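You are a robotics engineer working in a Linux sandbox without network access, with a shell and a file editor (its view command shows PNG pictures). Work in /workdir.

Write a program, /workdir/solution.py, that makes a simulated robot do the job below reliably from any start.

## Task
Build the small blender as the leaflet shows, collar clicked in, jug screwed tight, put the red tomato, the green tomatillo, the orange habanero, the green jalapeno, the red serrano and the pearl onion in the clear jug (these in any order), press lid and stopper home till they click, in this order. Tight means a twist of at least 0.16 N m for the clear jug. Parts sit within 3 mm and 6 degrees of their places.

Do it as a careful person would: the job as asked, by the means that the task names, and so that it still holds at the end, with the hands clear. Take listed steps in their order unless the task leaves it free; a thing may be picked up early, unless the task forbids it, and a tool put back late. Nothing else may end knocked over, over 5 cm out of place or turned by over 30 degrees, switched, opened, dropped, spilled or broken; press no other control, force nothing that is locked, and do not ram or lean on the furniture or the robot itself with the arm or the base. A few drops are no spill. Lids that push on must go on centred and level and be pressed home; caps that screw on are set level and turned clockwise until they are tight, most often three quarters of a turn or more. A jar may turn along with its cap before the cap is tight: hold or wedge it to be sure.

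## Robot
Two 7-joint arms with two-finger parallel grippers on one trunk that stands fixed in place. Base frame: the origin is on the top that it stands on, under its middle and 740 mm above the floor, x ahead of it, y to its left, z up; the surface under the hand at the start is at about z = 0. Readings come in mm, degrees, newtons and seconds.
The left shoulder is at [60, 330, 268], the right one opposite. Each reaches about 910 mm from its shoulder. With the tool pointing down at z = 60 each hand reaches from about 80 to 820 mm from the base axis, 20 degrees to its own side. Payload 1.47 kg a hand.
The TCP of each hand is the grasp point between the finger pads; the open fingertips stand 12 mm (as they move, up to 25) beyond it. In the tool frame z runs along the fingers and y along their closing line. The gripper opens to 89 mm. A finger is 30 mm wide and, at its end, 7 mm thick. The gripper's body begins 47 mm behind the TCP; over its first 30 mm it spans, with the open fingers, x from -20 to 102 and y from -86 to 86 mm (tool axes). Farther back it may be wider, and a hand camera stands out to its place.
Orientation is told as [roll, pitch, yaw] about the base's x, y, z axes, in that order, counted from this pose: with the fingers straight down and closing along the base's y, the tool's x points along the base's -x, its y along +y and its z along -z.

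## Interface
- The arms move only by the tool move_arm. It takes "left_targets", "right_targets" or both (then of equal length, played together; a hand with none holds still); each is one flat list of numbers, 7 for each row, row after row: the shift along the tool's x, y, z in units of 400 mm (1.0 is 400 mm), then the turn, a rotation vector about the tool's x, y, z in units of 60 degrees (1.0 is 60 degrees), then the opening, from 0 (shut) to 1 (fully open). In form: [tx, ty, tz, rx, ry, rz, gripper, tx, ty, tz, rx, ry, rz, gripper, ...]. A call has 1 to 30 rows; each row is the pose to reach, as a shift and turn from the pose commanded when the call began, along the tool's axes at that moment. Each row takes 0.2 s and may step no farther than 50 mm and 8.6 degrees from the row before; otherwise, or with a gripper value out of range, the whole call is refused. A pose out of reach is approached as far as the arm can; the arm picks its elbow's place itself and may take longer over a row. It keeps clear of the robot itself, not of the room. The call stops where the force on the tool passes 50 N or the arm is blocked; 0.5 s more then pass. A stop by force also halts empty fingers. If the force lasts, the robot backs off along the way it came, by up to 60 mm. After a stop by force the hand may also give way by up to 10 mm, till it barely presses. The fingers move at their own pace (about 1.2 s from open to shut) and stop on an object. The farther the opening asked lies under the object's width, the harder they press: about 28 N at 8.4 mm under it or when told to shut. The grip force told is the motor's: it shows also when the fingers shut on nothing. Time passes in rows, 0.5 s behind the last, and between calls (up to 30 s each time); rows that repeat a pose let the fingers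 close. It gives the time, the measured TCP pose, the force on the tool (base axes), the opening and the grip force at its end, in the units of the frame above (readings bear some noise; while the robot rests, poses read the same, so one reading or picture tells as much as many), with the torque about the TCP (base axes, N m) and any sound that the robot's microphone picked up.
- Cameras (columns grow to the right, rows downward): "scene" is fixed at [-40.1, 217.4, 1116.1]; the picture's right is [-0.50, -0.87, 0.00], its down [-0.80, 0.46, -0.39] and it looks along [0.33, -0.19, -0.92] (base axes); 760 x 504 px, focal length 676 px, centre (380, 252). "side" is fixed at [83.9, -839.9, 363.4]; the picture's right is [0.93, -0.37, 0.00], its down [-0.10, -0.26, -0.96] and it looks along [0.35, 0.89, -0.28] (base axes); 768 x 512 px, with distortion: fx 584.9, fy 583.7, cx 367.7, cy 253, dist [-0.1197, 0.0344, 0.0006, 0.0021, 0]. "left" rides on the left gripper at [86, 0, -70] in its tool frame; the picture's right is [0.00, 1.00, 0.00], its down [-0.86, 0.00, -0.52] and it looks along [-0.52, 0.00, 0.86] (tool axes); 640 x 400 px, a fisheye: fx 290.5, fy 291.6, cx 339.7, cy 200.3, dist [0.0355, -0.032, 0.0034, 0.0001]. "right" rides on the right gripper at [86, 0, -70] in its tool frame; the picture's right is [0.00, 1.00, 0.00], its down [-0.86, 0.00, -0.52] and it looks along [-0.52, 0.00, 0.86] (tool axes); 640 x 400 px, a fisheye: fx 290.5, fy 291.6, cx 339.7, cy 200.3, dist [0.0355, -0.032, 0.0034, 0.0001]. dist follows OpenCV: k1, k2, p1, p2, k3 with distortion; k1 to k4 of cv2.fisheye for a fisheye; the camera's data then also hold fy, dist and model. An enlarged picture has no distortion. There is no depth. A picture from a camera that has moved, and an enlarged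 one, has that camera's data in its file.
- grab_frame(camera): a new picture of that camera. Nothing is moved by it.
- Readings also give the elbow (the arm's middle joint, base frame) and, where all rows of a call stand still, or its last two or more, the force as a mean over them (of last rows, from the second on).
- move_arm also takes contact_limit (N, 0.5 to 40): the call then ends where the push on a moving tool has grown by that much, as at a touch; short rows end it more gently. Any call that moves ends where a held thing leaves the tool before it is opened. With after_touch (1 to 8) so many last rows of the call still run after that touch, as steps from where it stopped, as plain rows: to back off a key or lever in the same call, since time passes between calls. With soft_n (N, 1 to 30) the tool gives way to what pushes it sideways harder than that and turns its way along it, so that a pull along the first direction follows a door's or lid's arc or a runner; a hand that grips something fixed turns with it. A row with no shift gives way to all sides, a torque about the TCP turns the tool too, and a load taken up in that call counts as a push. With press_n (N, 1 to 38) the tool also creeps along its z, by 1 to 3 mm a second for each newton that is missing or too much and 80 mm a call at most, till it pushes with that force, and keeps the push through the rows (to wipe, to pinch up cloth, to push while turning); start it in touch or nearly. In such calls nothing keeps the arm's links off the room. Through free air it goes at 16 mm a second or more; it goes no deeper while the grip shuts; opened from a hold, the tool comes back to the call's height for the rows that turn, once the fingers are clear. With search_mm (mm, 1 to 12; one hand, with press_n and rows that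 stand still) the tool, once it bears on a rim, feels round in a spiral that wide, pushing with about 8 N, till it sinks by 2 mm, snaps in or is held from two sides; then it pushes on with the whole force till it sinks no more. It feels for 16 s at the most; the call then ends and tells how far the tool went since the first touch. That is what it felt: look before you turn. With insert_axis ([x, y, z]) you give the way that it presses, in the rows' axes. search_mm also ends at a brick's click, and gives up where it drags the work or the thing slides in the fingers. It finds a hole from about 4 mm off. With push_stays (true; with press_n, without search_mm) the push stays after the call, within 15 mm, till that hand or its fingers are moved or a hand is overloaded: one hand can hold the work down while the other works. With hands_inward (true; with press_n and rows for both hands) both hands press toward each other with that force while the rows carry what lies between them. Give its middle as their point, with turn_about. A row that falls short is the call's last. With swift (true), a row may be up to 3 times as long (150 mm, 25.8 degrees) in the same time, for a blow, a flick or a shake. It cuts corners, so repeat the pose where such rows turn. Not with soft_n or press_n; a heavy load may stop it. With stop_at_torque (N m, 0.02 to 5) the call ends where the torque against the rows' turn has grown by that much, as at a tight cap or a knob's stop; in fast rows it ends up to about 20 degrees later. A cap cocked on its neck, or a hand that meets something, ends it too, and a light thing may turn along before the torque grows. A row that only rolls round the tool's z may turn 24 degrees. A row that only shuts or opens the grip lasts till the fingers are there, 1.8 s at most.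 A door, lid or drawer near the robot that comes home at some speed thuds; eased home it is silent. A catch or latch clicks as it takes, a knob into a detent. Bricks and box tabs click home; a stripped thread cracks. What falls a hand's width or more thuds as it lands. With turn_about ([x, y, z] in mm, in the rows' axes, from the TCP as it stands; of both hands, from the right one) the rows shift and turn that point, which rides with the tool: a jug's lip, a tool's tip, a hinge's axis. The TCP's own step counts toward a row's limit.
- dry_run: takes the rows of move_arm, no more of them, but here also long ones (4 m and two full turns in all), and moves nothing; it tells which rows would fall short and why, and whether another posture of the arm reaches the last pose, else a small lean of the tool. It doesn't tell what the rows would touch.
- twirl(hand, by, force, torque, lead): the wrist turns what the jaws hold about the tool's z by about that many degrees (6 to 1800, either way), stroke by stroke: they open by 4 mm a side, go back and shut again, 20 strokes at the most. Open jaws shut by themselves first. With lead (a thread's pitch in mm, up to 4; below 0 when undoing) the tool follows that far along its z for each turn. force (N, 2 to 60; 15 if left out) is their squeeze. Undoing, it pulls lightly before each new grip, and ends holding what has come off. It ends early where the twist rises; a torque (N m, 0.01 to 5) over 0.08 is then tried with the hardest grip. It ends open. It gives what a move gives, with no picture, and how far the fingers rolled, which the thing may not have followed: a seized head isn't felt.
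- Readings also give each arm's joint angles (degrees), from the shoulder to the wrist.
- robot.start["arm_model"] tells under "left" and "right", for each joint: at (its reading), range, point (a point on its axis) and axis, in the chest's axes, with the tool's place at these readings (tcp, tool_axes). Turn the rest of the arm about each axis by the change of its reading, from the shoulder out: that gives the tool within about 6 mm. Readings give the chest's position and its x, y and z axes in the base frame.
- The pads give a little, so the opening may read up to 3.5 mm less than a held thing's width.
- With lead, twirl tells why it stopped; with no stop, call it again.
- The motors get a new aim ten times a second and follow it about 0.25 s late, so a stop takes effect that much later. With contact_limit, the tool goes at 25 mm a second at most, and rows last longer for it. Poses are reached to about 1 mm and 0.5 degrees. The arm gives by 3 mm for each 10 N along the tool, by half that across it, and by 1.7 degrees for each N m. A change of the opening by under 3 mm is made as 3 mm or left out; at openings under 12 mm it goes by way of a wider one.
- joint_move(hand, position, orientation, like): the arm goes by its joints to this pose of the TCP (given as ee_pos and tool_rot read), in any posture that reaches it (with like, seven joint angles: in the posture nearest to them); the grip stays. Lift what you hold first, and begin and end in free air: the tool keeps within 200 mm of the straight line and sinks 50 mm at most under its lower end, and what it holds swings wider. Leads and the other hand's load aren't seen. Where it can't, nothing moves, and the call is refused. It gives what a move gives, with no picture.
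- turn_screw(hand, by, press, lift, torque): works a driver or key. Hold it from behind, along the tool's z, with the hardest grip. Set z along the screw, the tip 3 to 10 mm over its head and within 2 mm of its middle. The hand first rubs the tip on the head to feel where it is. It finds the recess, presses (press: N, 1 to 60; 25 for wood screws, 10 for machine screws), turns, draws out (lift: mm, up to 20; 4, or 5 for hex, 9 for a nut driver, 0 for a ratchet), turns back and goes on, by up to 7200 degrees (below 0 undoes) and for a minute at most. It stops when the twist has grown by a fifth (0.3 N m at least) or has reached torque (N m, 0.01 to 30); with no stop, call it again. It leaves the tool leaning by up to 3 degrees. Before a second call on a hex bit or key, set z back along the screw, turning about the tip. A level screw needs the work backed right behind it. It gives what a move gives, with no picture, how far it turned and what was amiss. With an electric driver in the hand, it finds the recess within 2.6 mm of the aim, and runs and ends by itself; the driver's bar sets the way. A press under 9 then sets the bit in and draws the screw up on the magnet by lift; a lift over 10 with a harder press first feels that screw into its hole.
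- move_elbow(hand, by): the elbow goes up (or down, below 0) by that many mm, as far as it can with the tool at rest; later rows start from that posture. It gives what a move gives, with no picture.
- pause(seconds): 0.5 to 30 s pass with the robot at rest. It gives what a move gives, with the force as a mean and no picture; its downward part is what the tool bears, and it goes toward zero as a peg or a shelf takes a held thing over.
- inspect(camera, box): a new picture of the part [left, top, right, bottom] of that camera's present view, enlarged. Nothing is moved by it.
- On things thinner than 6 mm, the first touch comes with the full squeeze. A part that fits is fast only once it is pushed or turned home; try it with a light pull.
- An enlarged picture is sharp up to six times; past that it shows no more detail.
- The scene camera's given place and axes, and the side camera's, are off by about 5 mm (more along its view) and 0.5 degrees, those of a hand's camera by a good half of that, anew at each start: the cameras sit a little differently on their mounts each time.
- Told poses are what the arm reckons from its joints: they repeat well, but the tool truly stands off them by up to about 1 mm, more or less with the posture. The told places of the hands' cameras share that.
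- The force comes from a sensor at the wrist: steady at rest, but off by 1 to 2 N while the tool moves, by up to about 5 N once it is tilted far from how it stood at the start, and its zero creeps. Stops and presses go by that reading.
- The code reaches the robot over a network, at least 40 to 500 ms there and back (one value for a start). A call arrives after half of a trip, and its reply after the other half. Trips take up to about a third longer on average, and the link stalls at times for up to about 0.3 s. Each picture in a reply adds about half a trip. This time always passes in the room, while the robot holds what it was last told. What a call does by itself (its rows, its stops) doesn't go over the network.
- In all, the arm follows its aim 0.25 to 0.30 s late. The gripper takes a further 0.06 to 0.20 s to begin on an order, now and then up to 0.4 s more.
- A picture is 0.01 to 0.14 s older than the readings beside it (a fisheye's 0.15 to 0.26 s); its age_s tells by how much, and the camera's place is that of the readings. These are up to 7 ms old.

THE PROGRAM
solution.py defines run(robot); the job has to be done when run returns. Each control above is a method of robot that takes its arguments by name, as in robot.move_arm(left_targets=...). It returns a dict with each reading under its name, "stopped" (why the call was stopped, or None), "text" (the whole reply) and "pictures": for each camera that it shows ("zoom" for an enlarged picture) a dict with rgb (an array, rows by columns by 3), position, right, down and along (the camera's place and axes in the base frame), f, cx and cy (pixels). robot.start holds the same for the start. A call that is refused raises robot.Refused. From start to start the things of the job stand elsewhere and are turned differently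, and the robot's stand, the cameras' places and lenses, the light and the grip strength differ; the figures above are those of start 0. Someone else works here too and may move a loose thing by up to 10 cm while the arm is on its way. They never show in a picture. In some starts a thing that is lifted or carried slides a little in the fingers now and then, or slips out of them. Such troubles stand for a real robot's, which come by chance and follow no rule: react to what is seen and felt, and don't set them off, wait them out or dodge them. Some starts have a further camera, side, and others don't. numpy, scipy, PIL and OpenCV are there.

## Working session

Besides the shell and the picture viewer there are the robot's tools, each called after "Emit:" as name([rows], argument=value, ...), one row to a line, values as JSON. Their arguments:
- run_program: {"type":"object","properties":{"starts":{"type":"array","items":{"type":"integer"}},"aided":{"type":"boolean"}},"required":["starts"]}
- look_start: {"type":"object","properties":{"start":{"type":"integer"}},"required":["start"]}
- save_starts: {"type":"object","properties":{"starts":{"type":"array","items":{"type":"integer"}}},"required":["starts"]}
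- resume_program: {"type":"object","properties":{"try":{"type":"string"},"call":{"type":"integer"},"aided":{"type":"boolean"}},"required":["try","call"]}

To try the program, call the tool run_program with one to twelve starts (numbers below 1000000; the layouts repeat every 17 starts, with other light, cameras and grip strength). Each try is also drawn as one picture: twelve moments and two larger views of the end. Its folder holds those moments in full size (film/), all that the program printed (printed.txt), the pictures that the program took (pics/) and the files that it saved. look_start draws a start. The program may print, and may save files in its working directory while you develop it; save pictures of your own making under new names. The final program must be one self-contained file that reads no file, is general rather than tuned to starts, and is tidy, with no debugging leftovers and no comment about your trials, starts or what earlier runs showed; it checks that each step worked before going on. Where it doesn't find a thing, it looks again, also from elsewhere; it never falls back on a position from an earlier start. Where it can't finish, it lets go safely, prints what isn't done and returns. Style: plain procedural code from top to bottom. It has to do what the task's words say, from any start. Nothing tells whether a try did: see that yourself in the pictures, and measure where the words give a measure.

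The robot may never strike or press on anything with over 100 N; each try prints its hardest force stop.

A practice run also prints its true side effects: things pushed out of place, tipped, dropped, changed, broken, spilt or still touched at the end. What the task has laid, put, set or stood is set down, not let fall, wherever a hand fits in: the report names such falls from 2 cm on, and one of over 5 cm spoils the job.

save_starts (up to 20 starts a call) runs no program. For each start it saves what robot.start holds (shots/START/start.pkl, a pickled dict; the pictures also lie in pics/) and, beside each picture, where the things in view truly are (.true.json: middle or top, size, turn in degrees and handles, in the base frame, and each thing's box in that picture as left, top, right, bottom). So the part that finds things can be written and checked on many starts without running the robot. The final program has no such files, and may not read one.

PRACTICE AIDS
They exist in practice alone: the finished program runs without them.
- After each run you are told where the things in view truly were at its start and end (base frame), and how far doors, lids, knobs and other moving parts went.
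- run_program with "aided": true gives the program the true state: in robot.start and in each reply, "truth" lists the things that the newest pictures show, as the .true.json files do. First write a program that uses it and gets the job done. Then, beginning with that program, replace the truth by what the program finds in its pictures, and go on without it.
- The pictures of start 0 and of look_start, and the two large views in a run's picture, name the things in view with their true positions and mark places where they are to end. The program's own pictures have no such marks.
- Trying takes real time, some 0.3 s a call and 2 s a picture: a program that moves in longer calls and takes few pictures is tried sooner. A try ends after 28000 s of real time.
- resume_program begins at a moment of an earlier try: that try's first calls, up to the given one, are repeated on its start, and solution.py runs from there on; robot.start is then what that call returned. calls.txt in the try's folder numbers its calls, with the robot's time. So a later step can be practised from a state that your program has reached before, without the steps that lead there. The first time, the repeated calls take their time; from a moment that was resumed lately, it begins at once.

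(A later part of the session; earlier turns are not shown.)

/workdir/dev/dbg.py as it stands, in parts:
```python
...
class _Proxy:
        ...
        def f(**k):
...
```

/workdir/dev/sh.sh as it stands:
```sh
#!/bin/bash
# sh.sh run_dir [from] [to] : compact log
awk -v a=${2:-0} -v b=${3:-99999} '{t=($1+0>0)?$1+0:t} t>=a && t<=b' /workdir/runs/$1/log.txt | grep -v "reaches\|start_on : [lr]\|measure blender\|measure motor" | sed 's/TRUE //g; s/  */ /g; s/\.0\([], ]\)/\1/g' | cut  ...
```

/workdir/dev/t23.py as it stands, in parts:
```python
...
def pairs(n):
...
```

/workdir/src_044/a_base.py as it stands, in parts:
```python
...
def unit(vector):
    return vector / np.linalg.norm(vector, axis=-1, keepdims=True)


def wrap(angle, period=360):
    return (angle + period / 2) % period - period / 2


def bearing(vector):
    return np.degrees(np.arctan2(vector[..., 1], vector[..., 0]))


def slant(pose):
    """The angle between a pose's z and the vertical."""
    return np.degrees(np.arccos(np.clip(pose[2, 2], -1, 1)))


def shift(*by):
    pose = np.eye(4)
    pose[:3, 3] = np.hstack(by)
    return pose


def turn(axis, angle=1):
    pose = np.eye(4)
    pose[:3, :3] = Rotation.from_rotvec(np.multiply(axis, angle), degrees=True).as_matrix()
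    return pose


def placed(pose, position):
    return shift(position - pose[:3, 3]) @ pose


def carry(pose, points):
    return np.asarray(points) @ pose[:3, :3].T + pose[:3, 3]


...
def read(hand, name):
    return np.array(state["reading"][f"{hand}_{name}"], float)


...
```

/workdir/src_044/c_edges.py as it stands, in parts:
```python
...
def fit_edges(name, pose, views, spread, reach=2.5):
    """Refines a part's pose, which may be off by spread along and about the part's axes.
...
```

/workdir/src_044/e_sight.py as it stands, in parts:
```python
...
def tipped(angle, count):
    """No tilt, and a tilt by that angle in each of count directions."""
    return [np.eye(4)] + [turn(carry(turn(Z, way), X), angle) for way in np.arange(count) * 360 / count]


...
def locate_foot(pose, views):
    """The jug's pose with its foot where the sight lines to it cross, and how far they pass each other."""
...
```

```bash
cd /workdir && for s in 25 28 29 3 35; do echo == $s; awk '/==== gasket \[45, 15, 0, -3/,/==== deep 0/' runs/045_start$s/log.txt | cut -c1-170; done; W=200 dev/sh.sh 044_start48 2>/dev/null | grep -n "sight_hanging\|locate_foot\|before" 
```

```text
== 25
==== gasket [45, 15, 0, -3, 0]
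   169 start_on : left total 13.9 {} z-axis [-0.12 -0.7  -0.71] x-axis [-0.12 -0.7   0.71]
   184   touch left: True short [-0.06  0.27  0.95] F [ 0.3  1.6 -0.5] 
   186       gripped gasket w=4.4 f=25.7 rel [-12.5  20.5  22.3]
   189 take gasket left: True w=4.4 f=26.0 TRUE gasket [232.0, 75.0, 142.0] yaw -85.0 tilt 0 z [140.0, 145.0]
   191     swing left: refused [ 330.63 -154.98  270.  ] [ 73.82   2.41  -0.67 118.67 -56.58  50.44  79.42]
   196 start_on : left total 2.4 {'yaw': 60} z-axis [ 0.71 -0.13 -0.69] x-axis [ 0.59 -0.42  0.68]
       carried gasket w=4.4 f=25.6
   207 start_on : left total 7.8 {} z-axis [-0.12 -0.69 -0.71] x-axis [-0.12 -0.7   0.7 ]
   214 touch left: True short [ 0.8 -1.1  4.7] F [ 0.4  1.6 -0.3] [-98.63 245.95  15.62]TRUE gasket [234.0, 74.0, 18.0] yaw -85.0 tilt 0 z [16.0, 20.0]
BACKOFF 213.6 gasket [255.8  77.5  42.4] 4.4 26.4 TRUE gasket [234.0, 74.0, 18.0] yaw -85.0 tilt 0 z [16.0, 20.0]
==== deep 0
== 28
==== gasket [45, 15, 0, -3, 0]
   157 start_on : left total 11.5 {} z-axis [-0.21 -0.68 -0.71] x-axis [-0.21 -0.68  0.71]
   165   touch left: False short [-0.27  0.19  0.85] F [-0.4 -0.6  0.4] 
   166       gripped gasket w=4.4 f=25.3 rel [-12.8  20.6  21. ]
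   169 take gasket left: True w=4.4 f=26.3 TRUE gasket [285.0, 43.0, 142.0] yaw -93.0 tilt 0 z [140.0, 144.0]
   171     swing left: refused [ 413.49 -245.14  270.  ] [ 69.68  18.28  -7.14 101.55 -51.47  32.18  58.13]
   176 start_on : left total 1.4 {'yaw': 45} z-axis [ 0.66 -0.31 -0.69] x-axis [ 0.46 -0.56  0.69]
       carried gasket w=4.4 f=26.0
   186 start_on : left total 7.8 {} z-axis [-0.2  -0.67 -0.71] x-axis [-0.21 -0.68  0.7 ]
   193 touch left: True short [ 0.1 -0.6  4.9] F [-0.1  0.2  0.9] [-127.63  304.85   15.89]TRUE gasket [285.0, 43.0, 18.0] yaw -92.0 tilt 0 z [16.0, 20.0]
BACKOFF 193.2 gasket [305.9  42.7  41.9] 4.4 26.2 TRUE gasket [285.0, 43.0, 18.0] yaw -92.0 tilt 0 z [16.0, 20.0]
==== deep 0
== 29
==== gasket [45, 15, 0, -3, 0]
==== deep 0
== 3
==== gasket [45, 15, 0, -3, 0]
   191 start_on : right total 13.9 {} z-axis [-0.05  0.71 -0.71] x-axis [-0.05  0.71  0.71]
   208   touch right: False short [ 0.58 -0.07  0.35] F [0.  1.5 1.6] 
   210       gripped gasket w=4.3 f=25.9 rel [-12.1 -20.8  20.9]
   214 take gasket right: True w=4.3 f=26.3 TRUE gasket [297.0, 22.0, 143.0] yaw -70.0 tilt 1 z [140.0, 146.0]
   217     swing right: refused [ 323.77 -224.96  270.  ] [ 49.08 -41.48   6.93 154.25 -42.23  78.67  93.42]
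   223 start_on : right total 3.8 {'yaw': 150} z-axis [ 0.52 -0.5  -0.69] x-axis [ 0.68 -0.24  0.69]
       carried gasket w=4.3 f=26.3
   235 start_on : right total 7.6 {} z-axis [-0.06  0.7  -0.71] x-axis [-0.05  0.71  0.71]
   244 touch right: True short [-0.4 -0.2  5.3] F [ 0.   0.8 -0.2] [-21.32 266.88  16.33]TRUE gasket [297.0, 23.0, 19.0] yaw -70.0 tilt 1 z [16.0, 21.0]
BACKOFF 243.5 gasket [318.3  18.6  41.5] 4.3 25.8 TRUE gasket [297.0, 23.0, 19.0] yaw -70.0 tilt 1 z [16.0, 21.0]
==== deep 0
== 35
==== gasket [45, 15, 0, -3, 0]
   165 start_on : right total 12.5 {} z-axis [-0.06  0.7  -0.71] x-axis [-0.06  0.7   0.71]
   176   touch right: False short [-0.11 -0.15  0.15] F [1.3 0.7 0.9] 
   177       gripped gasket w=4.8 f=25.9 rel [-11.8 -20.4  20.2]
   180 take gasket right: True w=4.8 f=25.7 TRUE gasket [299.0, 64.0, 143.0] yaw -68.0 tilt 1 z [140.0, 146.0]
   186 start_on : right total 3.0 {'yaw': 180} z-axis [ 0.69 -0.22 -0.69] x-axis [0.72 0.1  0.69]
       carried gasket w=4.8 f=26.3
   197 start_on : right total 7.2 {} z-axis [-0.07  0.7  -0.71] x-axis [-0.06  0.7   0.71]
   204 touch right: True short [-0.1  0.8  4.8] F [1.5 0.2 0.4] [-101.01  238.38   15.8 ]TRUE gasket [301.0, 64.0, 18.0] yaw -68.0 tilt 1 z [16.0, 21.0]
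BACKOFF 204.0 gasket [322.3  59.9  41.4] 4.8 26.2 TRUE gasket [301.0, 64.0, 18.0] yaw -68.0 tilt 1 z [16.0, 21.0]
==== deep 0
91: before ctr-err [ 0.07 3.03 -0.35] yaw -1 tilt 0.1/2 foot [ 0.4 0.45 128.94] motor err [0.69 0.55 0. ] tilt 0.0/0 yaw -1 jug [440, 63, 204] yaw 12 tilt 2 z [127, 282]
93: 712 locate_foot : gap 1.92 moved [-0.64 2.35 -0.39]
94: 712 sight_hanging_jug left: False ctr-err [ 0.87 2.93 -0.95] yaw -1 tilt 0.1/2 foot [ 0.2 0.35 129.34] motor err [0.69 0.55 0. ] tilt 0.0/0 yaw -1 jug [439, 63, 205] yaw 12 tilt 2 z [128, 281]
97: before ctr-err [-0.67 -2.54 0.22] yaw -1 tilt 0.3/2 foot [ -1.51 1.16 130.43] motor err [0.64 0.27 0. ] tilt 0.0/0 yaw -1 jug [394, 60, 205] yaw -168 tilt 2 z [128, 283]
112: 762 locate_foot : gap 0.00 moved [-331.62 -89.48 176.18]
113: 762 sight_hanging_jug left: True ctr-err [-335.03 -90.27 176.97] yaw -1 tilt 1.7/2 foot [-337.75 -86.9 306.63] motor err [0.64 0.27 0. ] tilt 0.0/0 yaw -1 jug [394, 60, 205] yaw -168 tilt 2 z [128, 2
125: before ctr-err [ 0.41 -1.45 -2.02] yaw -1 tilt 0.1/2 foot [ 0.68 -0.12 130.25] motor err [0.64 0.27 0. ] tilt 0.0/0 yaw -1 jug [439, 55, 207] yaw -18 tilt 2 z [130, 284]
126: 891 locate_foot : gap 0.02 moved [-300.13 -75.56 152.52]
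127: 891 sight_hanging_jug left: True ctr-err [-294.86 -75.55 152.22] yaw 0 tilt 1.8/2 foot [-292.61 -75.3 283.84] motor err [0.64 0.27 0. ] tilt 0.0/0 yaw -1 jug [439, 55, 207] yaw -18 tilt 2 z [130, 284
135: before ctr-err [-90.29 291.52 141.7 ] yaw -2 tilt 2.3/11 foot [ 3.61 -5.07 142.5 ] motor err [0.65 0.17 0. ] tilt 0.0/0 yaw -1 jug [502, -255, 76] yaw -106 tilt 11 z [-12, 165]
138: 970 locate_foot : gap 0.00 moved [ 182.93 -116.24 161.58]
139: 970 sight_hanging_jug left: True ctr-err [ 93.63 178.32 299.99] yaw -3 tilt 2.6/11 foot [ 189.85 -118.11 301.26] motor err [0.65 0.17 0. ] tilt 0.0/0 yaw -1 jug [503, -256, 76] yaw -105 tilt 11 z [-1
176: before ctr-err [-3.13 1.42 0.53] yaw 1 tilt 0.3/1 foot [ 0.93 0.31 129.93] motor err [0.43 0.34 0. ] tilt 0.0/0 yaw -1 jug [413, 38, 204] yaw -110 tilt 1 z [128, 281]
178: 1229 locate_foot : gap 0.00 moved [ 0.75 1.99 -1.41]
179: 1229 sight_hanging_jug left: True ctr-err [-0.45 -1.59 -0.5 ] yaw 0 tilt 1.1/1 foot [ 2.55 -3.15 128.39] motor err [0.43 0.34 0. ] tilt 0.0/0 yaw -1 jug [413, 39, 204] yaw -110 tilt 1 z [128, 281]
```

```bash
cd /workdir && W=230 dev/sh.sh 044_start0 | awk '/take jug/,0' | head -70
```

```text
 596 take jug left: True w=9.2 f=27.9 jug [428, 469, 166] yaw 40 tilt 86 z [77, 256]
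 before ctr-err [-4.26 -2.43 -2.17] yaw 1 tilt 0.1/3 foot [ 0.74 -0.83 129.17] motor err [-0.13 1.27 0. ] tilt 0.0/0 yaw -7 jug [339, 105, 206] yaw 45 tilt 3 z [127, 285]
 620 locate_foot : gap 0.32 moved [-0.59 0.84 -0.32]
 620 sight_hanging_jug left: True ctr-err [ 0.53 2.91 -1.68] yaw -1 tilt 3.4/3 foot [ 9.31 3.78 129.89] motor err [-0.13 1.27 0. ] tilt 0.0/0 yaw -7 jug [339, 104, 207] yaw 45 tilt 3 z [128, 285]
 620 bring jug left: True
 627 settle left: foot [ 0.22 -0.75 114.89]
 630 touch left: True short [0.6 0.3 8.4] F [-0.3 -0.8 -0.7] [ 1.14 -0.34 111.36]jug [335, 100, 188] yaw 48 tilt 2 z [111, 264]
 643 feel_in jug left: True took 13s by [-3.5 1.3 -0.6] jug [334, 101, 187] yaw 47 tilt 1 z [111, 264]
 645 orbit left: -21 tw 0.04 F [-1. 0.8 1.2] z 257.5 rel 93 m -67 [315, 84] foot 107 tilt 4
 647 orbit left: -20 tw 0.10 F [ 0.4 0.2 -0.4] z 257.7 rel 73 m -67 [315, 84] foot 106 tilt 6
 650 orbit left: -20 tw 0.12 F [0.8 1.2 0.8] z 258.1 rel 53 m -67 [315, 84] foot 106 tilt 6
 651 touch left: False short [-0.5 0.5 -1.1] F [-0.2 1.4 -2.1] [ -3.48 -20.01 116.34]jug [338, 73, 193] yaw -14 tilt 6 z [112, 274]
 654 catch_thread left: False
 654 lower jug left: False
 667 find_blender : right
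 before ctr-err [-1.43 0.74 0.7 ] yaw -3 tilt 0.2/1 foot [ -0.58 0.29 129.93] motor err [0.2 1.18 0. ] tilt 0.0/0 yaw -7 jug [313, 108, 204] yaw 109 tilt 1 z [127, 280]
 682 swing right: refused [133.76 37.06 275.52] [ 91.73 -26.21 4.94 140.55 -36.3 64.69 -83.04]
 682 swing right: refused [226.29 -76.61 450. ] [ 58.09 -21.57 0.94 100. -2.87 109.38 -13.3 ]
 682 swing right: refused [ 253.67 -106.38 450. ] [ 34.93 -21.53 -1.2 101.76 17.98 112.07 38.04]
 682 swing right: refused [187.63 -18.96 450. ] [ 79.61 -24.6 3.66 106.99 -21.39 98.62 -64.76]
 682 travel right: NO TRAVEL
 682 swing right: refused [141.5 -15.6 252.81] [115.93 -28.2 7.76 169.15 -82.38 85.01 140.87]
 682 swing right: refused [ 230.98 -135.72 450. ] [ 72.92 -19.69 2.78 104.38 -29. 123.83 83.8 ]
 682 swing right: refused [ 228.97 -136.68 450. ] [ 39.9 -18.67 -0.1 97.66 9.39 123.29 79.71]
 682 swing right: refused [213.88 -62.53 450. ] [ 96.48 -34.56 7.83 133.23 -60.04 103.18 93. ]
 682 travel right: NO TRAVEL
 695 locate_foot : gap 0.25 moved [-0.51 0.28 -0.17]
 695 sight_hanging_jug left: True ctr-err [-1.23 3.25 -2.46] yaw -1 tilt 1.7/1 foot [ 0.59 0.85 127.46] motor err [0.2 1.18 0. ] tilt 0.0/0 yaw -7 jug [313, 108, 204] yaw 110 tilt 1 z [127, 280]
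 695 bring jug left: True
 703 settle left: foot [ -0.69 0.13 114.41]
 705 touch left: True short [ 0.4 -0.7 6.5] F [ 0.2 -0.5 -0.3] [ -0.39 -0.9 108.84]jug [313, 105, 186] yaw 106 tilt 2 z [108, 263]
 708 orbit left: -20 tw 0.01 F [ 0.7 -0.7 -0.1] z 256.7 rel 153 m -67 [315, 84] foot 108 tilt 2
 710 orbit left: -20 tw 0.03 F [ 0.9 -1. -0.3] z 256.5 rel 133 m -67 [315, 84] foot 109 tilt 2
 712 orbit left: -20 tw -0.02 F [ 1.8 -0.7 0.2] z 256 rel 113 m -67 [315, 84] foot 108 tilt 2
 713 touch left: False short [-0.5 1.3 -1.5] F [-0.1 -0.3 -2.3] [ -3.89 1.09 113.52]jug [331, 101, 190] yaw 46 tilt 2 z [113, 268]
 717 catch_thread left: False
 717 lower jug left: False
BACKOFF 721.1 jug [398.2 381.9 393. ] 0 21 jug [313, 104, 329] yaw 106 tilt 2 z [252, 406]
 729 sight jug left: #74 False 
 733 sight jug left: #75 False 
 758 survey : coll:253,231 gask:93,447 haba:3,583 jala:3 jug:1055,840 lid:2 moto:0,472 onio:4,638 roto:226,422 serr:3,161 stop:1,618 toma:2 toma:3,173
 765 measure jug: #82 sup 0.26 ctr-err [-290.95 -976.11 -38.27] yaw -137 tilt 87.6/177
 765 sight jug right: #82 False ctr-err [ -270.04 -1019.24 -34.48] yaw 18 tilt 85.0/177
 769 measure jug: #83 sup 0.28 ctr-err [ 31.1 -814.86 -36.86] yaw -49 tilt 92.6/177
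 769 measure jug: #83 sup 0.33 ctr-err [ 29. -811.63 -39.5 ] yaw -58 tilt 90.7/177
 769 measure jug: #83 sup 0.42 ctr-err [ 15.52 -796.26 -33.31] yaw -144 tilt 87.2/177
 784 measure jug: #84 sup 0.33 ctr-err [ 20.08 -797.84 -40.19] yaw -142 tilt 90.7/177
BACKOFF 784.4 jug [446.5 -86.4 187.4] 88.8 0 jug [341, 662, 77] yaw -110 tilt 177 z [-3, 157]
 [move_arm t=787.3 stop=None reach=True heard=None]
 [move_arm t=788.2 stop=None reach=True heard=None]
 798 measure jug: #85 sup 0.37 ctr-err [ 38.7 -820.69 -33.97] yaw -55 tilt 85.5/177
 798 measure jug: #85 sup 0.28 ctr-err [ 37.55 -817.12 -35.33] yaw -59 tilt 91.5/177
 798 measure jug: #85 sup 0.28 ctr-err [ 23.88 -797.85 -33.91] yaw -142 tilt 92.1/177
 798 sight jug right: #85 False ctr-err [ 15.52 -796.26 -33.31] yaw -144 tilt 87.2/177
 805 measure jug: #86 sup 0.28 ctr-err [ -293.27 -1003.75 -33.84] yaw -20 tilt 87.9/177
 805 sight jug right: #86 False ctr-err [ 15.52 -796.26 -33.31] yaw -144 tilt 87.2/177
 809 measure jug: #87 sup 0.36 ctr-err [ -73.42 -961.55 -34.28] yaw -49 tilt 82.7/177
 809 measure jug: #87 sup 0.25 ctr-err [ -56.36 -960.24 -41.77] yaw 28 tilt 81.8/177
 809 measure jug: #87 sup 0.23 ctr-err [ -26.66 -951.02 -33. ] yaw -151 tilt 91.9/177
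 809 sight jug right: #87 False ctr-err [ 15.52 -796.26 -33.31] yaw -144 tilt 87.2/177
 816 measure jug: #88 sup 0.24 ctr-err [ -284.38 -1250.19 -35.82] yaw -155 tilt 90.0/177
 816 sight jug right: #88 False ctr-err [ 15.52 -796.26 -33.31] yaw -144 tilt 87.2/177
 842 survey : coll:253,231 gask:93,447 haba:3,583 jala:3 jug:1055,979 lid:2 moto:0,472 onio:4,638 roto:226,422 serr:5,167 stop:4,618 toma:2 toma:3,173
 850 measure jug: #95 sup 0.26 ctr-err [-289.15 -976.51 -34.53] yaw -137 tilt 86.7/177
 850 sight jug right: #95 False ctr-err [ 15.52 -796.26 -33.31] yaw -144 tilt 87.2/177
 854 measure jug: #96 sup 0.24 ctr-err [ -30.31 -951.99 -35.76] yaw 35 tilt 84.3/177
 854 measure jug: #96 sup 0.24 ctr-err [ -27.02 -977.51 -35.94] yaw 38 tilt 88.5/177
 854 measure jug: #96 sup 0.21 ctr-err [ -70.37 -924.24 -32.02] yaw -44 tilt 84.7/177
 854 sight jug right: #96 False ctr-err [ 15.52 -796.26 -33.31] yaw -144 tilt 87.2/177
 861 measure jug: #97 sup 0.23 ctr-err [ -268.64 -1251.19 -35.27] yaw -152 tilt 84.3/177
```

```bash
cd /workdir && for r in runs/043_* runs/044_*; do echo $r $(grep -h "locate_foot\|sight_hanging_jug .*: \|feel_in jug\|catch_thread" $r/log.txt | sed 's/ctr-err.*tilt \([0-9.]*\/[0-9]*\) foot.*/\1/; s/TRUE.*//; s/sight_hanging_jug/SHJ/; s/locate_foot ://; s/  */ /g' | cut -d' ' -f3- | head -8| tr '\n' ';') | cut -c1-330; done
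```

```text
runs/043_start0
runs/043_start1 gap 0.01 moved [ 0.23 -0.31 -0.47];SHJ right: True 1.3/2;catch_thread right: True;
runs/043_start13 gap 0.14 moved [-0.13 0.56 -1.01];SHJ left: True 2.6/2;catch_thread left: True;
runs/043_start14 gap 0.22 moved [-0.79 1.16 -1.28];SHJ left: True 1.3/1;catch_thread left: True;
runs/043_start15 gap 0.21 moved [-0.67 0.71 -0.91];SHJ left: True 2.2/2;catch_thread left: True;
runs/043_start16 gap 0.02 moved [-0.66 -0.66 -0.9 ];SHJ right: True 2.0/2;feel_in jug right: True took 2s by [-1.2 -1.2 -3.4] ;catch_thread right: True;
runs/043_start2 gap 0.10 moved [-2.61 -2.72 -1.2 ];SHJ left: True 1.9/2;catch_thread left: True;
runs/043_start3 gap 0.00 moved [ 0.57 0.79 -1.07];SHJ left: True 2.3/2;catch_thread left: True;
runs/043_start4 gap 0.31 moved [-0.61 0.77 -1.07];SHJ left: True 1.3/1;catch_thread left: True;
runs/043_start5
runs/043_start7 gap 0.10 moved [-0.58 -0.19 -1.85];SHJ left: True 1.7/2;catch_thread left: True;
runs/043_start9 gap 0.24 moved [-1.26 -1.09 -1.37];SHJ right: True 1.9/2;catch_thread right: True;
runs/044_start0 gap 0.32 moved [-0.59 0.84 -0.32];SHJ left: True 3.4/3;feel_in jug left: True took 13s by [-3.5 1.3 -0.6] ;catch_thread left: False;gap 0.25 moved [-0.51 0.28 -0.17];SHJ left: True 1.7/1;catch_thread left: False;
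runs/044_start23 gap 0.11 moved [-0.55 0.88 -1.09];SHJ left: True 2.0/2;catch_thread left: True;
runs/044_start24 gap 0.08 moved [ 0.15 0.6 -1.35];SHJ left: True 1.7/2;catch_thread left: True;
runs/044_start25 gap 0.26 moved [-0.87 0.63 -0.68];SHJ left: True 0.7/1;catch_thread left: True;
runs/044_start27
runs/044_start28 gap 0.19 moved [ 0.78 2.09 -1.05];SHJ right: True 1.0/2;feel_in jug right: True took 6s by [-1. 0.2 -0.6] ;catch_thread right: True;
runs/044_start29 gap 0.06 moved [ 0.11 -0.62 -0.88];SHJ right: True 2.3/2;catch_thread right: True;
runs/044_start35
runs/044_start37 gap 0.00 moved [-0.82 -0.24 -1.14];SHJ left: True 2.1/2;catch_thread left: True;
runs/044_start43 gap 0.14 moved [-1.09 -1.49 -1.33];SHJ right: True 1.8/2;feel_in jug right: True took 11s by [ 2.3 -0.2 -1.3] ;catch_thread right: True;
runs/044_start48 gap 1.92 moved [-0.64 2.35 -0.39];SHJ left: False 0.1/2;gap 0.00 moved [-331.62 -89.48 176.18];SHJ left: True 1.7/2;gap 0.02 moved [-300.13 -75.56 152.52];SHJ left: True 1.8/2;feel_in jug left: False took 26s by [ -1. -0.1 -18.6] ;gap 0.00 moved [ 182.93 -116.24 161.58];
runs/044_start5 gap 0.15 moved [-0.45 0.25 -0.75];SHJ left: True 1.8/2;catch_thread left: True;
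```

```bash
cd /workdir && cat > dev/t42.py <<'E'
exec(open('/workdir/dev/t23.py').read().split("if __name__")[0])
def ctr(p,t): 
    q=p@turn(Z,wrap(t['yaw']-bearing(p[:3,0]))); return carry(q,[23,0,74.7])
seen=set(); A=[];B=[];C=[]
for n in 39,43,44:
  for r,views,guess in pairs(n):
    v=views[-1]; t=v['raw']['jug']; m=np.array([*v['true']['motor'][:2,3],0])
    tc=np.array(t['centre'])-m
    starts = [guess @ shift(0, 0, 149) @ tilt @ shift(0, 0, -149) for tilt in tipped(2.5, 6)+tipped(6,12)]
    p,s=max((fit_edges("jug", s, views, [3, 3, 3, 3, 3, 6], 4) for s in starts),key=lambda f:f[1]); q,gap=locate_foot(p,views)
    if np.linalg.norm(q[:3,3]-p[:3,3])>20: continue
    top=carry(guess,145*Z); ax=unit(top-q[:3,3]); b=placed(turn(np.degrees(np.cross(q[:3,2],ax)))@q,q[:3,3])
    first=r not in seen; seen.add(r)
    ea,eb=(ctr(q,t)-tc)[:2],(ctr(b,t)-tc)[:2]
    print(r[-11:],'first' if first else 'again',f"s {s:.2f} gap {gap:.2f} fit",ea,'anchor',eb,'tilts',round(slant(q),1),round(slant(b),1),t['tilt'],'rimdiff(guess frame)',carry(np.linalg.inv(guess),carry(q,145*Z))[:2])
    A.append(ea);B.append(eb)
A=np.array(A);B=np.array(B)
for x in A,B,(A+B)/2: print(np.sqrt((x**2).sum(1).mean()),np.linalg.norm(x,axis=1).max())
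E
OMP_NUM_THREADS=1 python3 dev/t42.py
```

```text
/043_start1 first s 0.48 gap 0.01 fit [-0.71  0.41] anchor [-0.55 -0.72] tilts 1.3 2.0 2 rimdiff(guess frame) [-0.15 -2.21]
043_start13 first s 0.44 gap 0.14 fit [-0.16  0.67] anchor [-1.1   1.79] tilts 2.6 2.0 2 rimdiff(guess frame) [-2.47 -1.33]
043_start14 first s 0.45 gap 0.22 fit [0.52 0.08] anchor [0.76 0.52] tilts 1.3 1.2 1 rimdiff(guess frame) [-0.62 -0.76]
043_start15 first s 0.44 gap 0.21 fit [-0.47  1.57] anchor [0.48 0.14] tilts 2.2 1.2 2 rimdiff(guess frame) [3.35 0.15]
043_start16 first s 0.48 gap 0.02 fit [ 0.47 -0.79] anchor [0.95 0.77] tilts 2.0 2.0 2 rimdiff(guess frame) [-0.48 -3.11]
/043_start2 first s 0.46 gap 0.10 fit [ 0.55 -0.44] anchor [0.59 1.27] tilts 1.9 2.4 2 rimdiff(guess frame) [ 1.29 -3.1 ]
/043_start3 first s 0.45 gap 0.00 fit [ 0.43 -1.25] anchor [0.02 0.42] tilts 2.3 1.8 2 rimdiff(guess frame) [3.36 0.06]
/043_start4 first s 0.47 gap 0.31 fit [ 0.61 -0.7 ] anchor [ 1.95 -0.62] tilts 1.3 1.2 1 rimdiff(guess frame) [-1.75 -1.93]
/043_start7 first s 0.46 gap 0.10 fit [-0.78  1.95] anchor [-2.08  2.54] tilts 1.7 1.3 2 rimdiff(guess frame) [-1.22 -2.47]
/043_start9 first s 0.46 gap 0.24 fit [0.11 0.02] anchor [0.97 1.79] tilts 1.9 1.6 2 rimdiff(guess frame) [-2.57 -2.8 ]
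/044_start0 first s 0.43 gap 0.32 fit [0.4  1.91] anchor [ 0.3  -0.81] tilts 3.4 3.8 3 rimdiff(guess frame) [3.85 3.53]
/044_start0 again s 0.37 gap 0.25 fit [-1.71  1.97] anchor [-2.5  -0.63] tilts 1.7 0.5 1 rimdiff(guess frame) [ 4.44 -2.91]
044_start23 first s 0.46 gap 0.11 fit [0.31 1.6 ] anchor [-0.44  2.07] tilts 2.0 1.8 2 rimdiff(guess frame) [ 0.15 -1.7 ]
044_start24 first s 0.38 gap 0.08 fit [ 0.66 -0.24] anchor [-0.65  0.8 ] tilts 1.7 1.2 2 rimdiff(guess frame) [3.26 0.09]
044_start25 first s 0.41 gap 0.26 fit [-0.87 -1.26] anchor [0.73 0.08] tilts 0.7 1.3 1 rimdiff(guess frame) [ 2.12 -3.44]
044_start28 first s 0.46 gap 0.19 fit [0.65 0.93] anchor [1.25 0.55] tilts 1.0 0.6 2 rimdiff(guess frame) [-1.09  0.85]
044_start29 first s 0.49 gap 0.06 fit [0.8  0.93] anchor [0.06 0.49] tilts 2.3 2.3 2 rimdiff(guess frame) [ 1.58 -0.54]
044_start37 first s 0.38 gap 0.00 fit [0.95 0.27] anchor [0.16 0.86] tilts 2.1 2.0 2 rimdiff(guess frame) [ 0.78 -1.77]
044_start43 first s 0.47 gap 0.14 fit [-0.03 -0.26] anchor [0.3  2.36] tilts 1.8 1.5 2 rimdiff(guess frame) [-3.17 -3.99]
044_start48 first s 0.44 gap 1.92 fit [0.34 2.25] anchor [1.7  1.67] tilts 2.6 1.5 2 rimdiff(guess frame) [-2.37  1.6 ]
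044_start48 again s 0.52 gap 0.00 fit [-1.04 -1.87] anchor [-3.04 -1.51] tilts 1.1 1.5 1 rimdiff(guess frame) [-0.57  3.93]
/044_start5 first s 0.58 gap 0.15 fit [0.7  0.29] anchor [0.59 1.02] tilts 1.8 2.1 2 rimdiff(guess frame) [ 0.1  -1.46]
1.3948683593342823 2.6088137679971477
1.779535861336834 3.390507756353116
1.3621522627647902 2.660349681445238
```

```bash
cd /workdir && W=150 dev/sh.sh 044_start24 | grep "orbit\|stroke\|offset\|screw_tight" | cut -c1-120; for r in runs/043_* runs/044_*; do echo $r $(grep -h "orbit" $r/log.txt | awk '{for(i=1;i<=NF;i++){if($i=="m")m=$(i+1); if($i=="tw")tw=$(i+1)}; if(NR==1)m0=m} END{print m0,m,tw}') $(grep offset $r/log.txt | tail -1); done
```

```text
 366 orbit left: -20 tw -0.01 F [-0.3 -0.2 0.1] z 254.4 rel 71 m -131 [361, -157] foot 109 tilt 0
 368 orbit left: -20 tw -0.00 F [-0.1 -0.7 2. ] z 254 rel 51 m -131 [361, -157] foot 108 tilt 0
 370 orbit left: -21 tw -0.07 F [ 0.1 -1.2 1.5] z 253.9 rel 30 m -131 [361, -157] foot 108 tilt 0
offset 0.01
 401 orbit right: -10 tw 0.02 F [ 0.2 -0.2 2.2] z 255.5 rel 20 m -131 [361, -157] foot 108 tilt 0
 403 orbit right: -10 tw 0.01 F [-0. -1.6 1.9] z 255.4 rel 10 m -131 [361, -157] foot 108 tilt 0
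 405 orbit right: -10 tw 0.05 F [ 1.1 -1. 2.1] z 255.3 rel 0 m -131 [361, -157] foot 107 tilt 0
 407 orbit right: -10 tw 0.07 F [ 1.9 -3.4 1.7] z 255.2 rel 350 m -131 [361, -157] foot 107 tilt 0
 410 orbit right: -10 tw 0.07 F [0. 0. 1.8] z 254.7 rel 340 m -131 [361, -157] foot 107 tilt 0
 412 orbit right: -10 tw 0.02 F [-0.1 0.6 2.2] z 254.8 rel 330 m -131 [361, -157] foot 107 tilt 0
 414 orbit right: -10 tw 0.04 F [ 1.2 -1.1 1.7] z 254.5 rel 320 m -131 [361, -157] foot 107 tilt 0
 416 orbit right: -10 tw 0.04 F [ 1.6 -1. 2.4] z 254.5 rel 310 m -131 [361, -157] foot 107 tilt 0
 417 orbit right: -10 tw 0.02 F [ 3.6 -0.8 1.6] z 254.2 rel 299 m -131 [361, -157] foot 106 tilt 0
 420 orbit right: -10 tw 0.02 F [ 0.3 -0.2 2.4] z 253.9 rel 290 m -131 [361, -157] foot 106 tilt 0
 422 orbit right: -10 tw 0.05 F [0.3 0.1 1.9] z 253.9 rel 279 m -131 [361, -157] foot 106 tilt 0
 424 orbit right: -10 tw 0.06 F [-0.4 -3.2 2.3] z 253.9 rel 270 m -131 [361, -157] foot 106 tilt 0
 427 orbit right: -10 tw 0.06 F [ 1.8 -1.3 2.1] z 253.5 rel 259 m -131 [361, -157] foot 106 tilt 0
 427 stroke right: False
offset 0.003
 456 orbit right: -10 tw 0.08 F [ 2.6 -2.8 1.5] z 252.5 rel 248 m -131 [361, -157] foot 105 tilt 0
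 460 orbit right: -10 tw 0.03 F [0.4 2.2 2.2] z 252.5 rel 238 m -131 [361, -157] foot 105 tilt 0
 461 orbit right: -10 tw 0.06 F [1.9 1.9 2.4] z 252.2 rel 227 m -131 [361, -157] foot 105 tilt 0
 463 orbit right: -10 tw 0.07 F [1.8 1.1 2.8] z 252.2 rel 218 m -131 [361, -157] foot 105 tilt 0
 465 orbit right: -10 tw 0.13 F [4.2 1.2 1.9] z 251.8 rel 208 m -131 [361, -157] foot 105 tilt 0
 466 orbit right: -3 tw 0.16 F [4.4 0.2 2. ] z 251.9 rel 204 m -131 [361, -157] foot 105 tilt 0
 468 orbit right: -3 tw 0.17 F [5.1 0.1 1.9] z 251.9 rel 203 m -132 [361, -158] foot 105 tilt 0
 469 orbit right: -3 tw 0.21 F [ 4.5 -1. 2.1] z 252 rel 200 m -132 [361, -158] foot 105 tilt 0
 471 orbit right: -3 tw 0.25 F [ 5.4 -1.3 2. ] z 252.1 rel 197 m -132 [361, -158] foot 105 tilt 0
 472 orbit right: -3 tw 0.28 F [ 5.7 -1.2 2.5] z 252.1 rel 195 m -133 [361, -159] foot 105 tilt 0
 473 orbit right: -3 tw 0.33 F [ 5.2 -1.7 2. ] z 252.3 rel 192 m -133 [361, -159] foot 105 tilt 0
 475 orbit right: -3 tw 0.37 F [ 5.3 -1.9 2.1] z 252.1 rel 189 m -133 [361, -159] foot 104 tilt 0
 476 orbit right: -3 tw 0.33 F [ 3.8 -2.9 1.7] z 252.1 rel 188 m -135 [360, -159] foot 104 tilt 0
 478 orbit right: -3 tw 0.15 F [ 0.2 -5.3 2.9] z 251.7 rel 187 m -137 [358, -159] foot 104 tilt 0
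 479 orbit right: -3 tw 0.28 F [-0.6 -4.8 2. ] z 252.1 rel 187 m -139 [356, -159] foot 104 tilt 0
 480 orbit right: -3 tw 0.38 F [-1.6 -3.8 2.4] z 251.9 rel 185 m -140 [356, -159] foot 104 tilt 0
 482 orbit right: -3 tw 0.38 F [-1.6 -4.6 1.9] z 252.1 rel 183 m -141 [355, -158] foot 104 tilt 0
 483 orbit right: -3 tw 0.38 F [-2.4 -3.5 2.1] z 252.1 rel 180 m -141 [354, -158] foot 104 tilt 1
 485 orbit right: -3 tw 0.44 F [-3.2 -2. 1.9] z 251.8 rel 181 m -144 [353, -157] foot 104 tilt 0
 486 orbit right: -4 tw 0.11 F [-5.4 2.1 2.2] z 251.5 rel 181 m -148 [354, -153] foot 104 tilt 0
 488 orbit right: -3 tw 0.27 F [-2.9 3.9 0.9] z 251.4 rel 180 m -150 [355, -151] foot 104 tilt 1
 489 orbit right: -3 tw 0.27 F [-0.2 5.1 1.4] z 251.3 rel 180 m -153 [357, -150] foot 104 tilt 1
 490 orbit right: -4 tw 0.11 F [3.7 5.8 0.9] z 251.3 rel 181 m -158 [361, -151] foot 104 tilt 0
 492 orbit right: -3 tw 0.22 F [4.5 1. 2.1] z 251.6 rel 181 m -161 [363, -153] foot 104 tilt 0
 493 orbit right: -3 tw 0.47 F [ 4.1 -2.8 2. ] z 251.5 rel 180 m -163 [362, -155] foot 104 tilt 0
 495 orbit right: -3 tw 0.48 F [ 1.9 -4. 2.1] z 251.9 rel 181 m -166 [360, -154] foot 104 tilt 0
 495 stroke right: True
 502 screw_tight : jug [382, -152, 179] yaw 15 tilt 0 z [104, 254]gasket [362, -157, 102] yaw -121 tilt 1 z [100, 105]
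 502 screw_tight : done jug [382, -152, 179] yaw 15 tilt 0 z [104, 254]
runs/043_start0
runs/043_start1 10.0 11.0 0.30 offset 0.025
runs/043_start13 104.0 99.0 0.48 offset -0.003
runs/043_start14 -78.0 -81.0 0.63 offset 0.028
runs/043_start15 -179.0 177.0 0.68 offset 0.018
runs/043_start16 -160.0 -159.0 0.35 offset -0.041
runs/043_start2 -70.0 -70.0 0.30 offset -0.0
runs/043_start3 13.0 11.0 0.47 offset -0.015
runs/043_start4 -179.0 -179.0 0.30 offset 0.015
runs/043_start5
runs/043_start7 -118.0 -122.0 0.67 offset -0.015
runs/043_start9 -120.0 -129.0 0.64 offset 0.018
runs/044_start0 -67.0 -67.0 -0.02
runs/044_start23 -80.0 -84.0 0.45 offset 0.016
runs/044_start24 -131.0 -166.0 0.48 offset 0.003
runs/044_start25 -68.0 -69.0 0.58 offset 0.032
runs/044_start27
runs/044_start28 -68.0 -72.0 0.22 offset -0.056
runs/044_start29 -54.0 -54.0 0.24 offset 0.013
runs/044_start35
runs/044_start37 13.0 8.0 0.50 offset 0.006
runs/044_start43 -119.0 -121.0 0.52 offset -0.005
runs/044_start48 -78.0 -80.0 0.36 offset 0.043
runs/044_start5 -42.0 -46.0 0.57 offset 0.081
```

```bash
cd /workdir && for r in runs/043_* runs/044_*; do off=$(grep offset $r/log.txt | tail -1 | cut -d' ' -f2); echo ${r:5} $(grep -h "orbit" $r/log.txt | tail -13| awk -v o=$off '{for(i=1;i<=NF;i++){if($i=="m")m=$(i+1); if($i=="tw")tw=$(i+1); if($i=="rel")rel=$(i+1)}; if(NR==1)m0=m; printf "%d:%.2f(%d) ",rel%180,tw-o,m-m0}') ; done | grep ":"
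```

```text
043_start1 175:-0.02(0) 165:-0.02(0) 155:0.03(0) 145:0.03(0) 135:0.03(0) 125:0.03(0) 115:0.05(0) 105:0.15(0) 103:0.25(0) 100:0.26(0) 97:0.26(0) 95:0.30(0) 92:0.27(0)
043_start13 150:0.04(0) 140:0.03(0) 130:0.04(0) 120:0.03(0) 111:0.10(0) 101:0.23(0) 98:0.25(0) 95:0.24(0) 92:0.34(0) 89:0.32(0) 86:0.38(0) 86:0.52(-2) 86:0.48(-5)
043_start14 69:0.00(0) 61:0.05(0) 51:0.04(0) 41:0.02(0) 31:0.03(0) 21:0.07(0) 11:0.17(0) 9:0.19(0) 5:0.25(0) 3:0.20(0) 0:0.26(0) 178:0.37(-1) 178:0.60(-3)
043_start15 101:0.05(0) 92:0.01(0) 82:0.04(0) 72:-0.01(0) 62:0.00(0) 52:0.04(0) 43:0.18(0) 40:0.21(0) 37:0.27(360) 34:0.25(360) 31:0.27(360) 30:0.55(359) 29:0.66(357)
043_start16 98:0.11(0) 95:0.09(0) 92:0.12(0) 89:0.14(0) 86:0.16(0) 84:0.22(0) 81:0.24(0) 78:0.24(0) 75:0.29(0) 72:0.36(0) 69:0.34(0) 67:0.39(0) 64:0.39(0)
043_start2 28:0.04(0) 18:0.02(0) 8:0.04(0) 179:0.03(0) 169:0.04(0) 159:0.13(0) 156:0.17(0) 153:0.18(0) 150:0.24(0) 147:0.29(0) 145:0.32(0) 141:0.30(0) 138:0.30(0)
043_start3 50:0.04(0) 41:0.03(0) 31:0.04(0) 21:0.12(0) 18:0.15(0) 15:0.15(0) 12:0.20(0) 9:0.22(0) 7:0.27(0) 4:0.30(0) 1:0.30(0) 179:0.46(-1) 179:0.48(-2)
043_start4 107:0.04(0) 97:0.07(0) 87:0.04(0) 77:0.06(0) 67:0.10(0) 64:0.16(0) 62:0.17(0) 59:0.21(0) 56:0.27(0) 53:0.28(0) 50:0.28(0) 48:0.33(0) 45:0.28(0)
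043_start7 163:0.04(0) 153:0.07(0) 144:0.15(0) 140:0.18(0) 138:0.20(0) 135:0.22(0) 133:0.24(0) 130:0.29(0) 127:0.30(0) 124:0.32(0) 121:0.33(0) 120:0.58(-1) 120:0.69(-4)
043_start9 86:0.02(0) 77:-0.01(0) 67:-0.01(0) 57:0.01(0) 47:0.09(0) 37:0.28(0) 34:0.28(0) 31:0.25(0) 30:0.36(-2) 30:0.54(-4) 29:0.37(-6) 30:0.56(-8) 29:0.62(-9)
044_start0 93:0.04(0) 73:0.10(0) 53:0.12(0) 153:0.01(0) 133:0.03(0) 113:-0.02(0)
044_start23 95:0.06(0) 86:0.03(0) 75:0.07(0) 65:0.15(0) 62:0.16(0) 59:0.20(0) 56:0.23(0) 53:0.26(0) 51:0.31(0) 49:0.31(-1) 45:0.35(-1) 43:0.40(-2) 43:0.43(-4)
044_start24 7:0.15(0) 7:0.28(-2) 5:0.38(-3) 3:0.38(-4) 0:0.38(-4) 1:0.44(-7) 1:0.11(-11) 0:0.27(-13) 0:0.27(-16) 1:0.11(-21) 1:0.22(-24) 0:0.47(-26) 1:0.48(-29)
044_start25 134:0.04(0) 125:0.06(0) 115:0.09(0) 104:0.06(0) 95:0.16(0) 92:0.20(0) 89:0.21(0) 86:0.27(0) 83:0.27(0) 80:0.33(0) 77:0.31(0) 75:0.57(0) 75:0.55(-1)
044_start28 41:0.06(0) 31:0.07(0) 21:0.08(0) 11:0.06(0) 1:0.06(0) 171:0.12(0) 162:0.24(-1) 159:0.21(-1) 156:0.29(-1) 153:0.30(-1) 151:0.36(-2) 149:0.37(-2) 147:0.28(-4)
044_start29 106:0.03(0) 95:-0.00(0) 86:0.06(0) 76:0.06(0) 66:0.04(0) 56:0.05(0) 46:0.04(0) 36:0.09(0) 27:0.22(0) 24:0.25(0) 21:0.25(0) 18:0.31(0) 16:0.23(0)
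044_start37 163:0.04(0) 153:0.02(0) 143:0.01(0) 133:0.13(0) 130:0.20(0) 127:0.20(0) 124:0.24(0) 122:0.17(-1) 120:0.28(-2) 118:0.30(-2) 114:0.30(-2) 113:0.46(-3) 113:0.49(-5)
044_start43 99:0.03(0) 89:0.04(0) 80:0.08(0) 70:0.14(0) 67:0.17(0) 64:0.21(0) 61:0.21(0) 58:0.24(0) 55:0.32(0) 52:0.33(0) 49:0.36(0) 48:0.55(0) 48:0.53(-2)
044_start48 33:0.07(0) 23:0.07(0) 13:0.10(0) 10:0.13(0) 7:0.14(0) 4:0.20(0) 1:0.21(0) 178:0.25(0) 175:0.27(0) 172:0.31(0) 170:0.30(-1) 167:0.33(-1) 165:0.32(-2)
044_start5 6:0.07(0) 176:0.10(0) 166:0.06(0) 156:0.20(0) 153:0.21(0) 150:0.22(0) 148:0.28(0) 144:0.28(0) 142:0.34(0) 139:0.40(0) 135:0.37(0) 134:0.41(-1) 135:0.49(-3)
```

```bash
cd /workdir && W=170 dev/sh.sh 044_start48 | sed -n '84,113p'; grep -c "NO TRAVEL" runs/04[34]_*/log.txt | tr '\n' ' '
```

```text
 643 measure gasket: #52 sup 0.74 err [0.23 0.21 0.08] tilt 4.3/5
 643 sight_gasket right: z 101.1 tilt 4.3 gasket [416, 61, 103] yaw -106 tilt 5 z [99, 108]
 643 fit_gasket : done gasket [416, 61, 103] yaw -106 tilt 5 z [99, 108]
 653 measure jug: #53 sup 0.80 ctr-err [1.6 0.05 1.7 ] yaw -1 tilt 84.5/85
 663 measure jug: #54 sup 0.73 ctr-err [ 0.29 -2.03 -0.12] yaw -1 tilt 84.4/85
 673 touch left: False short [-0.71 0.63 0.19] F [0.9 0.2 0.1] 
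 678 take jug left: True w=8.8 f=28.2 jug [469, 391, 167] yaw -69 tilt 83 z [76, 258]
 before ctr-err [ 0.07 3.03 -0.35] yaw -1 tilt 0.1/2 foot [ 0.4 0.45 128.94] motor err [0.69 0.55 0. ] tilt 0.0/0 yaw -1 jug [440, 63, 204] yaw 12 tilt 2 z [127, 282]
 696 swing right: refused [232.45 11.8 275.52] [ 70.36 -31.82 6.64 146.64 -34.7 52.38 -99.91]
 712 locate_foot : gap 1.92 moved [-0.64 2.35 -0.39]
 712 sight_hanging_jug left: False ctr-err [ 0.87 2.93 -0.95] yaw -1 tilt 0.1/2 foot [ 0.2 0.35 129.34] motor err [0.69 0.55 0. ] tilt 0.0/0 yaw -1 jug [439, 63, 205] yaw
 712 bring jug left: False
 727 find_blender : right
 before ctr-err [-0.67 -2.54 0.22] yaw -1 tilt 0.3/2 foot [ -1.51 1.16 130.43] motor err [0.64 0.27 0. ] tilt 0.0/0 yaw -1 jug [394, 60, 205] yaw -168 tilt 2 z [128, 283]
 746 swing right: refused [552.25 -74.19 275.52] [11.85 29.3 3.63 73.1 28.27 95.83 58.63]
 746 swing right: refused [ 290.9 -106.18 450. ] [ 44.88 -22.87 1.22 101.94 -2.63 103.36 -22.33]
 746 swing right: refused [276.29 -36.44 450. ] [ 61.72 -26.59 4.27 110.4 -19.41 88.03 -77.33]
 746 swing right: refused [ 288.81 -140.06 450. ] [ 25.83 -21.59 -0.9 101.68 17.36 111.55 31.45]
 746 travel right: NO TRAVEL
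 746 swing right: refused [ 519.21 -115.93 252.81] [ -7.95 36.01 7.38 92.07 62.09 108.9 -132.79]
 746 swing right: refused [ 230.42 -128.35 450. ] [ 35.55 -19.33 -0.07 99.1 15.2 121.46 -108.61]
 746 swing right: refused [ 236.69 -117.08 450. ] [ 9.83 -21.09 -1.71 116.87 49.04 123.04 -108.56]
 746 travel right: NO TRAVEL
 746 swing right: refused [ 512.66 -104.57 275.52] [10.12 11.96 1.73 98.46 32.93 83.15 63.82]
 746 swing right: refused [ 298.2 -102.58 450. ] [ 43.53 -23.41 0.91 102.81 -1.08 100.77 -18.49]
 746 swing right: refused [277.13 -34.61 450. ] [ 61.22 -26.68 4.12 110.46 -18.47 87.27 -76.22]
 746 swing right: refused [ 307.27 -136.97 450. ] [ 24.3 -22.8 -1.6 103.62 19.03 106.37 39.14]
 746 travel right: NO TRAVEL
 762 locate_foot : gap 0.00 moved [-331.62 -89.48 176.18]
 762 sight_hanging_jug left: True ctr-err [-335.03 -90.27 176.97] yaw -1 tilt 1.7/2 foot [-337.75 -86.9 306.63] motor err [0.64 0.27 0. ] tilt 0.0/0 yaw -1 jug [394, 60, 
runs/043_start0/log.txt:0 runs/043_start1/log.txt:1 runs/043_start13/log.txt:0 runs/043_start14/log.txt:0 runs/043_start15/log.txt:0 runs/043_start16/log.txt:0 runs/043_start2/log.txt:0 runs/043_start3/log.txt:0 runs/043_start4/log.txt:1 runs/043_start5/log.txt:0 runs/043_start7/log.txt:0 runs/043_start9/log.txt:0 runs/044_start0/log.txt:2 runs/044_start23/log.txt:0 runs/044_start24/log.txt:0 runs/044_start25/log.txt:1 runs/044_start27/log.txt:0 runs/044_start28/log.txt:0 runs/044_start29/log.txt:0 runs/044_start35/log.txt:0 runs/044_start37/log.txt:0 runs/044_start43/log.txt:2 runs/044_start48/log.txt:4 runs/044_start5/log.txt:0 
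```

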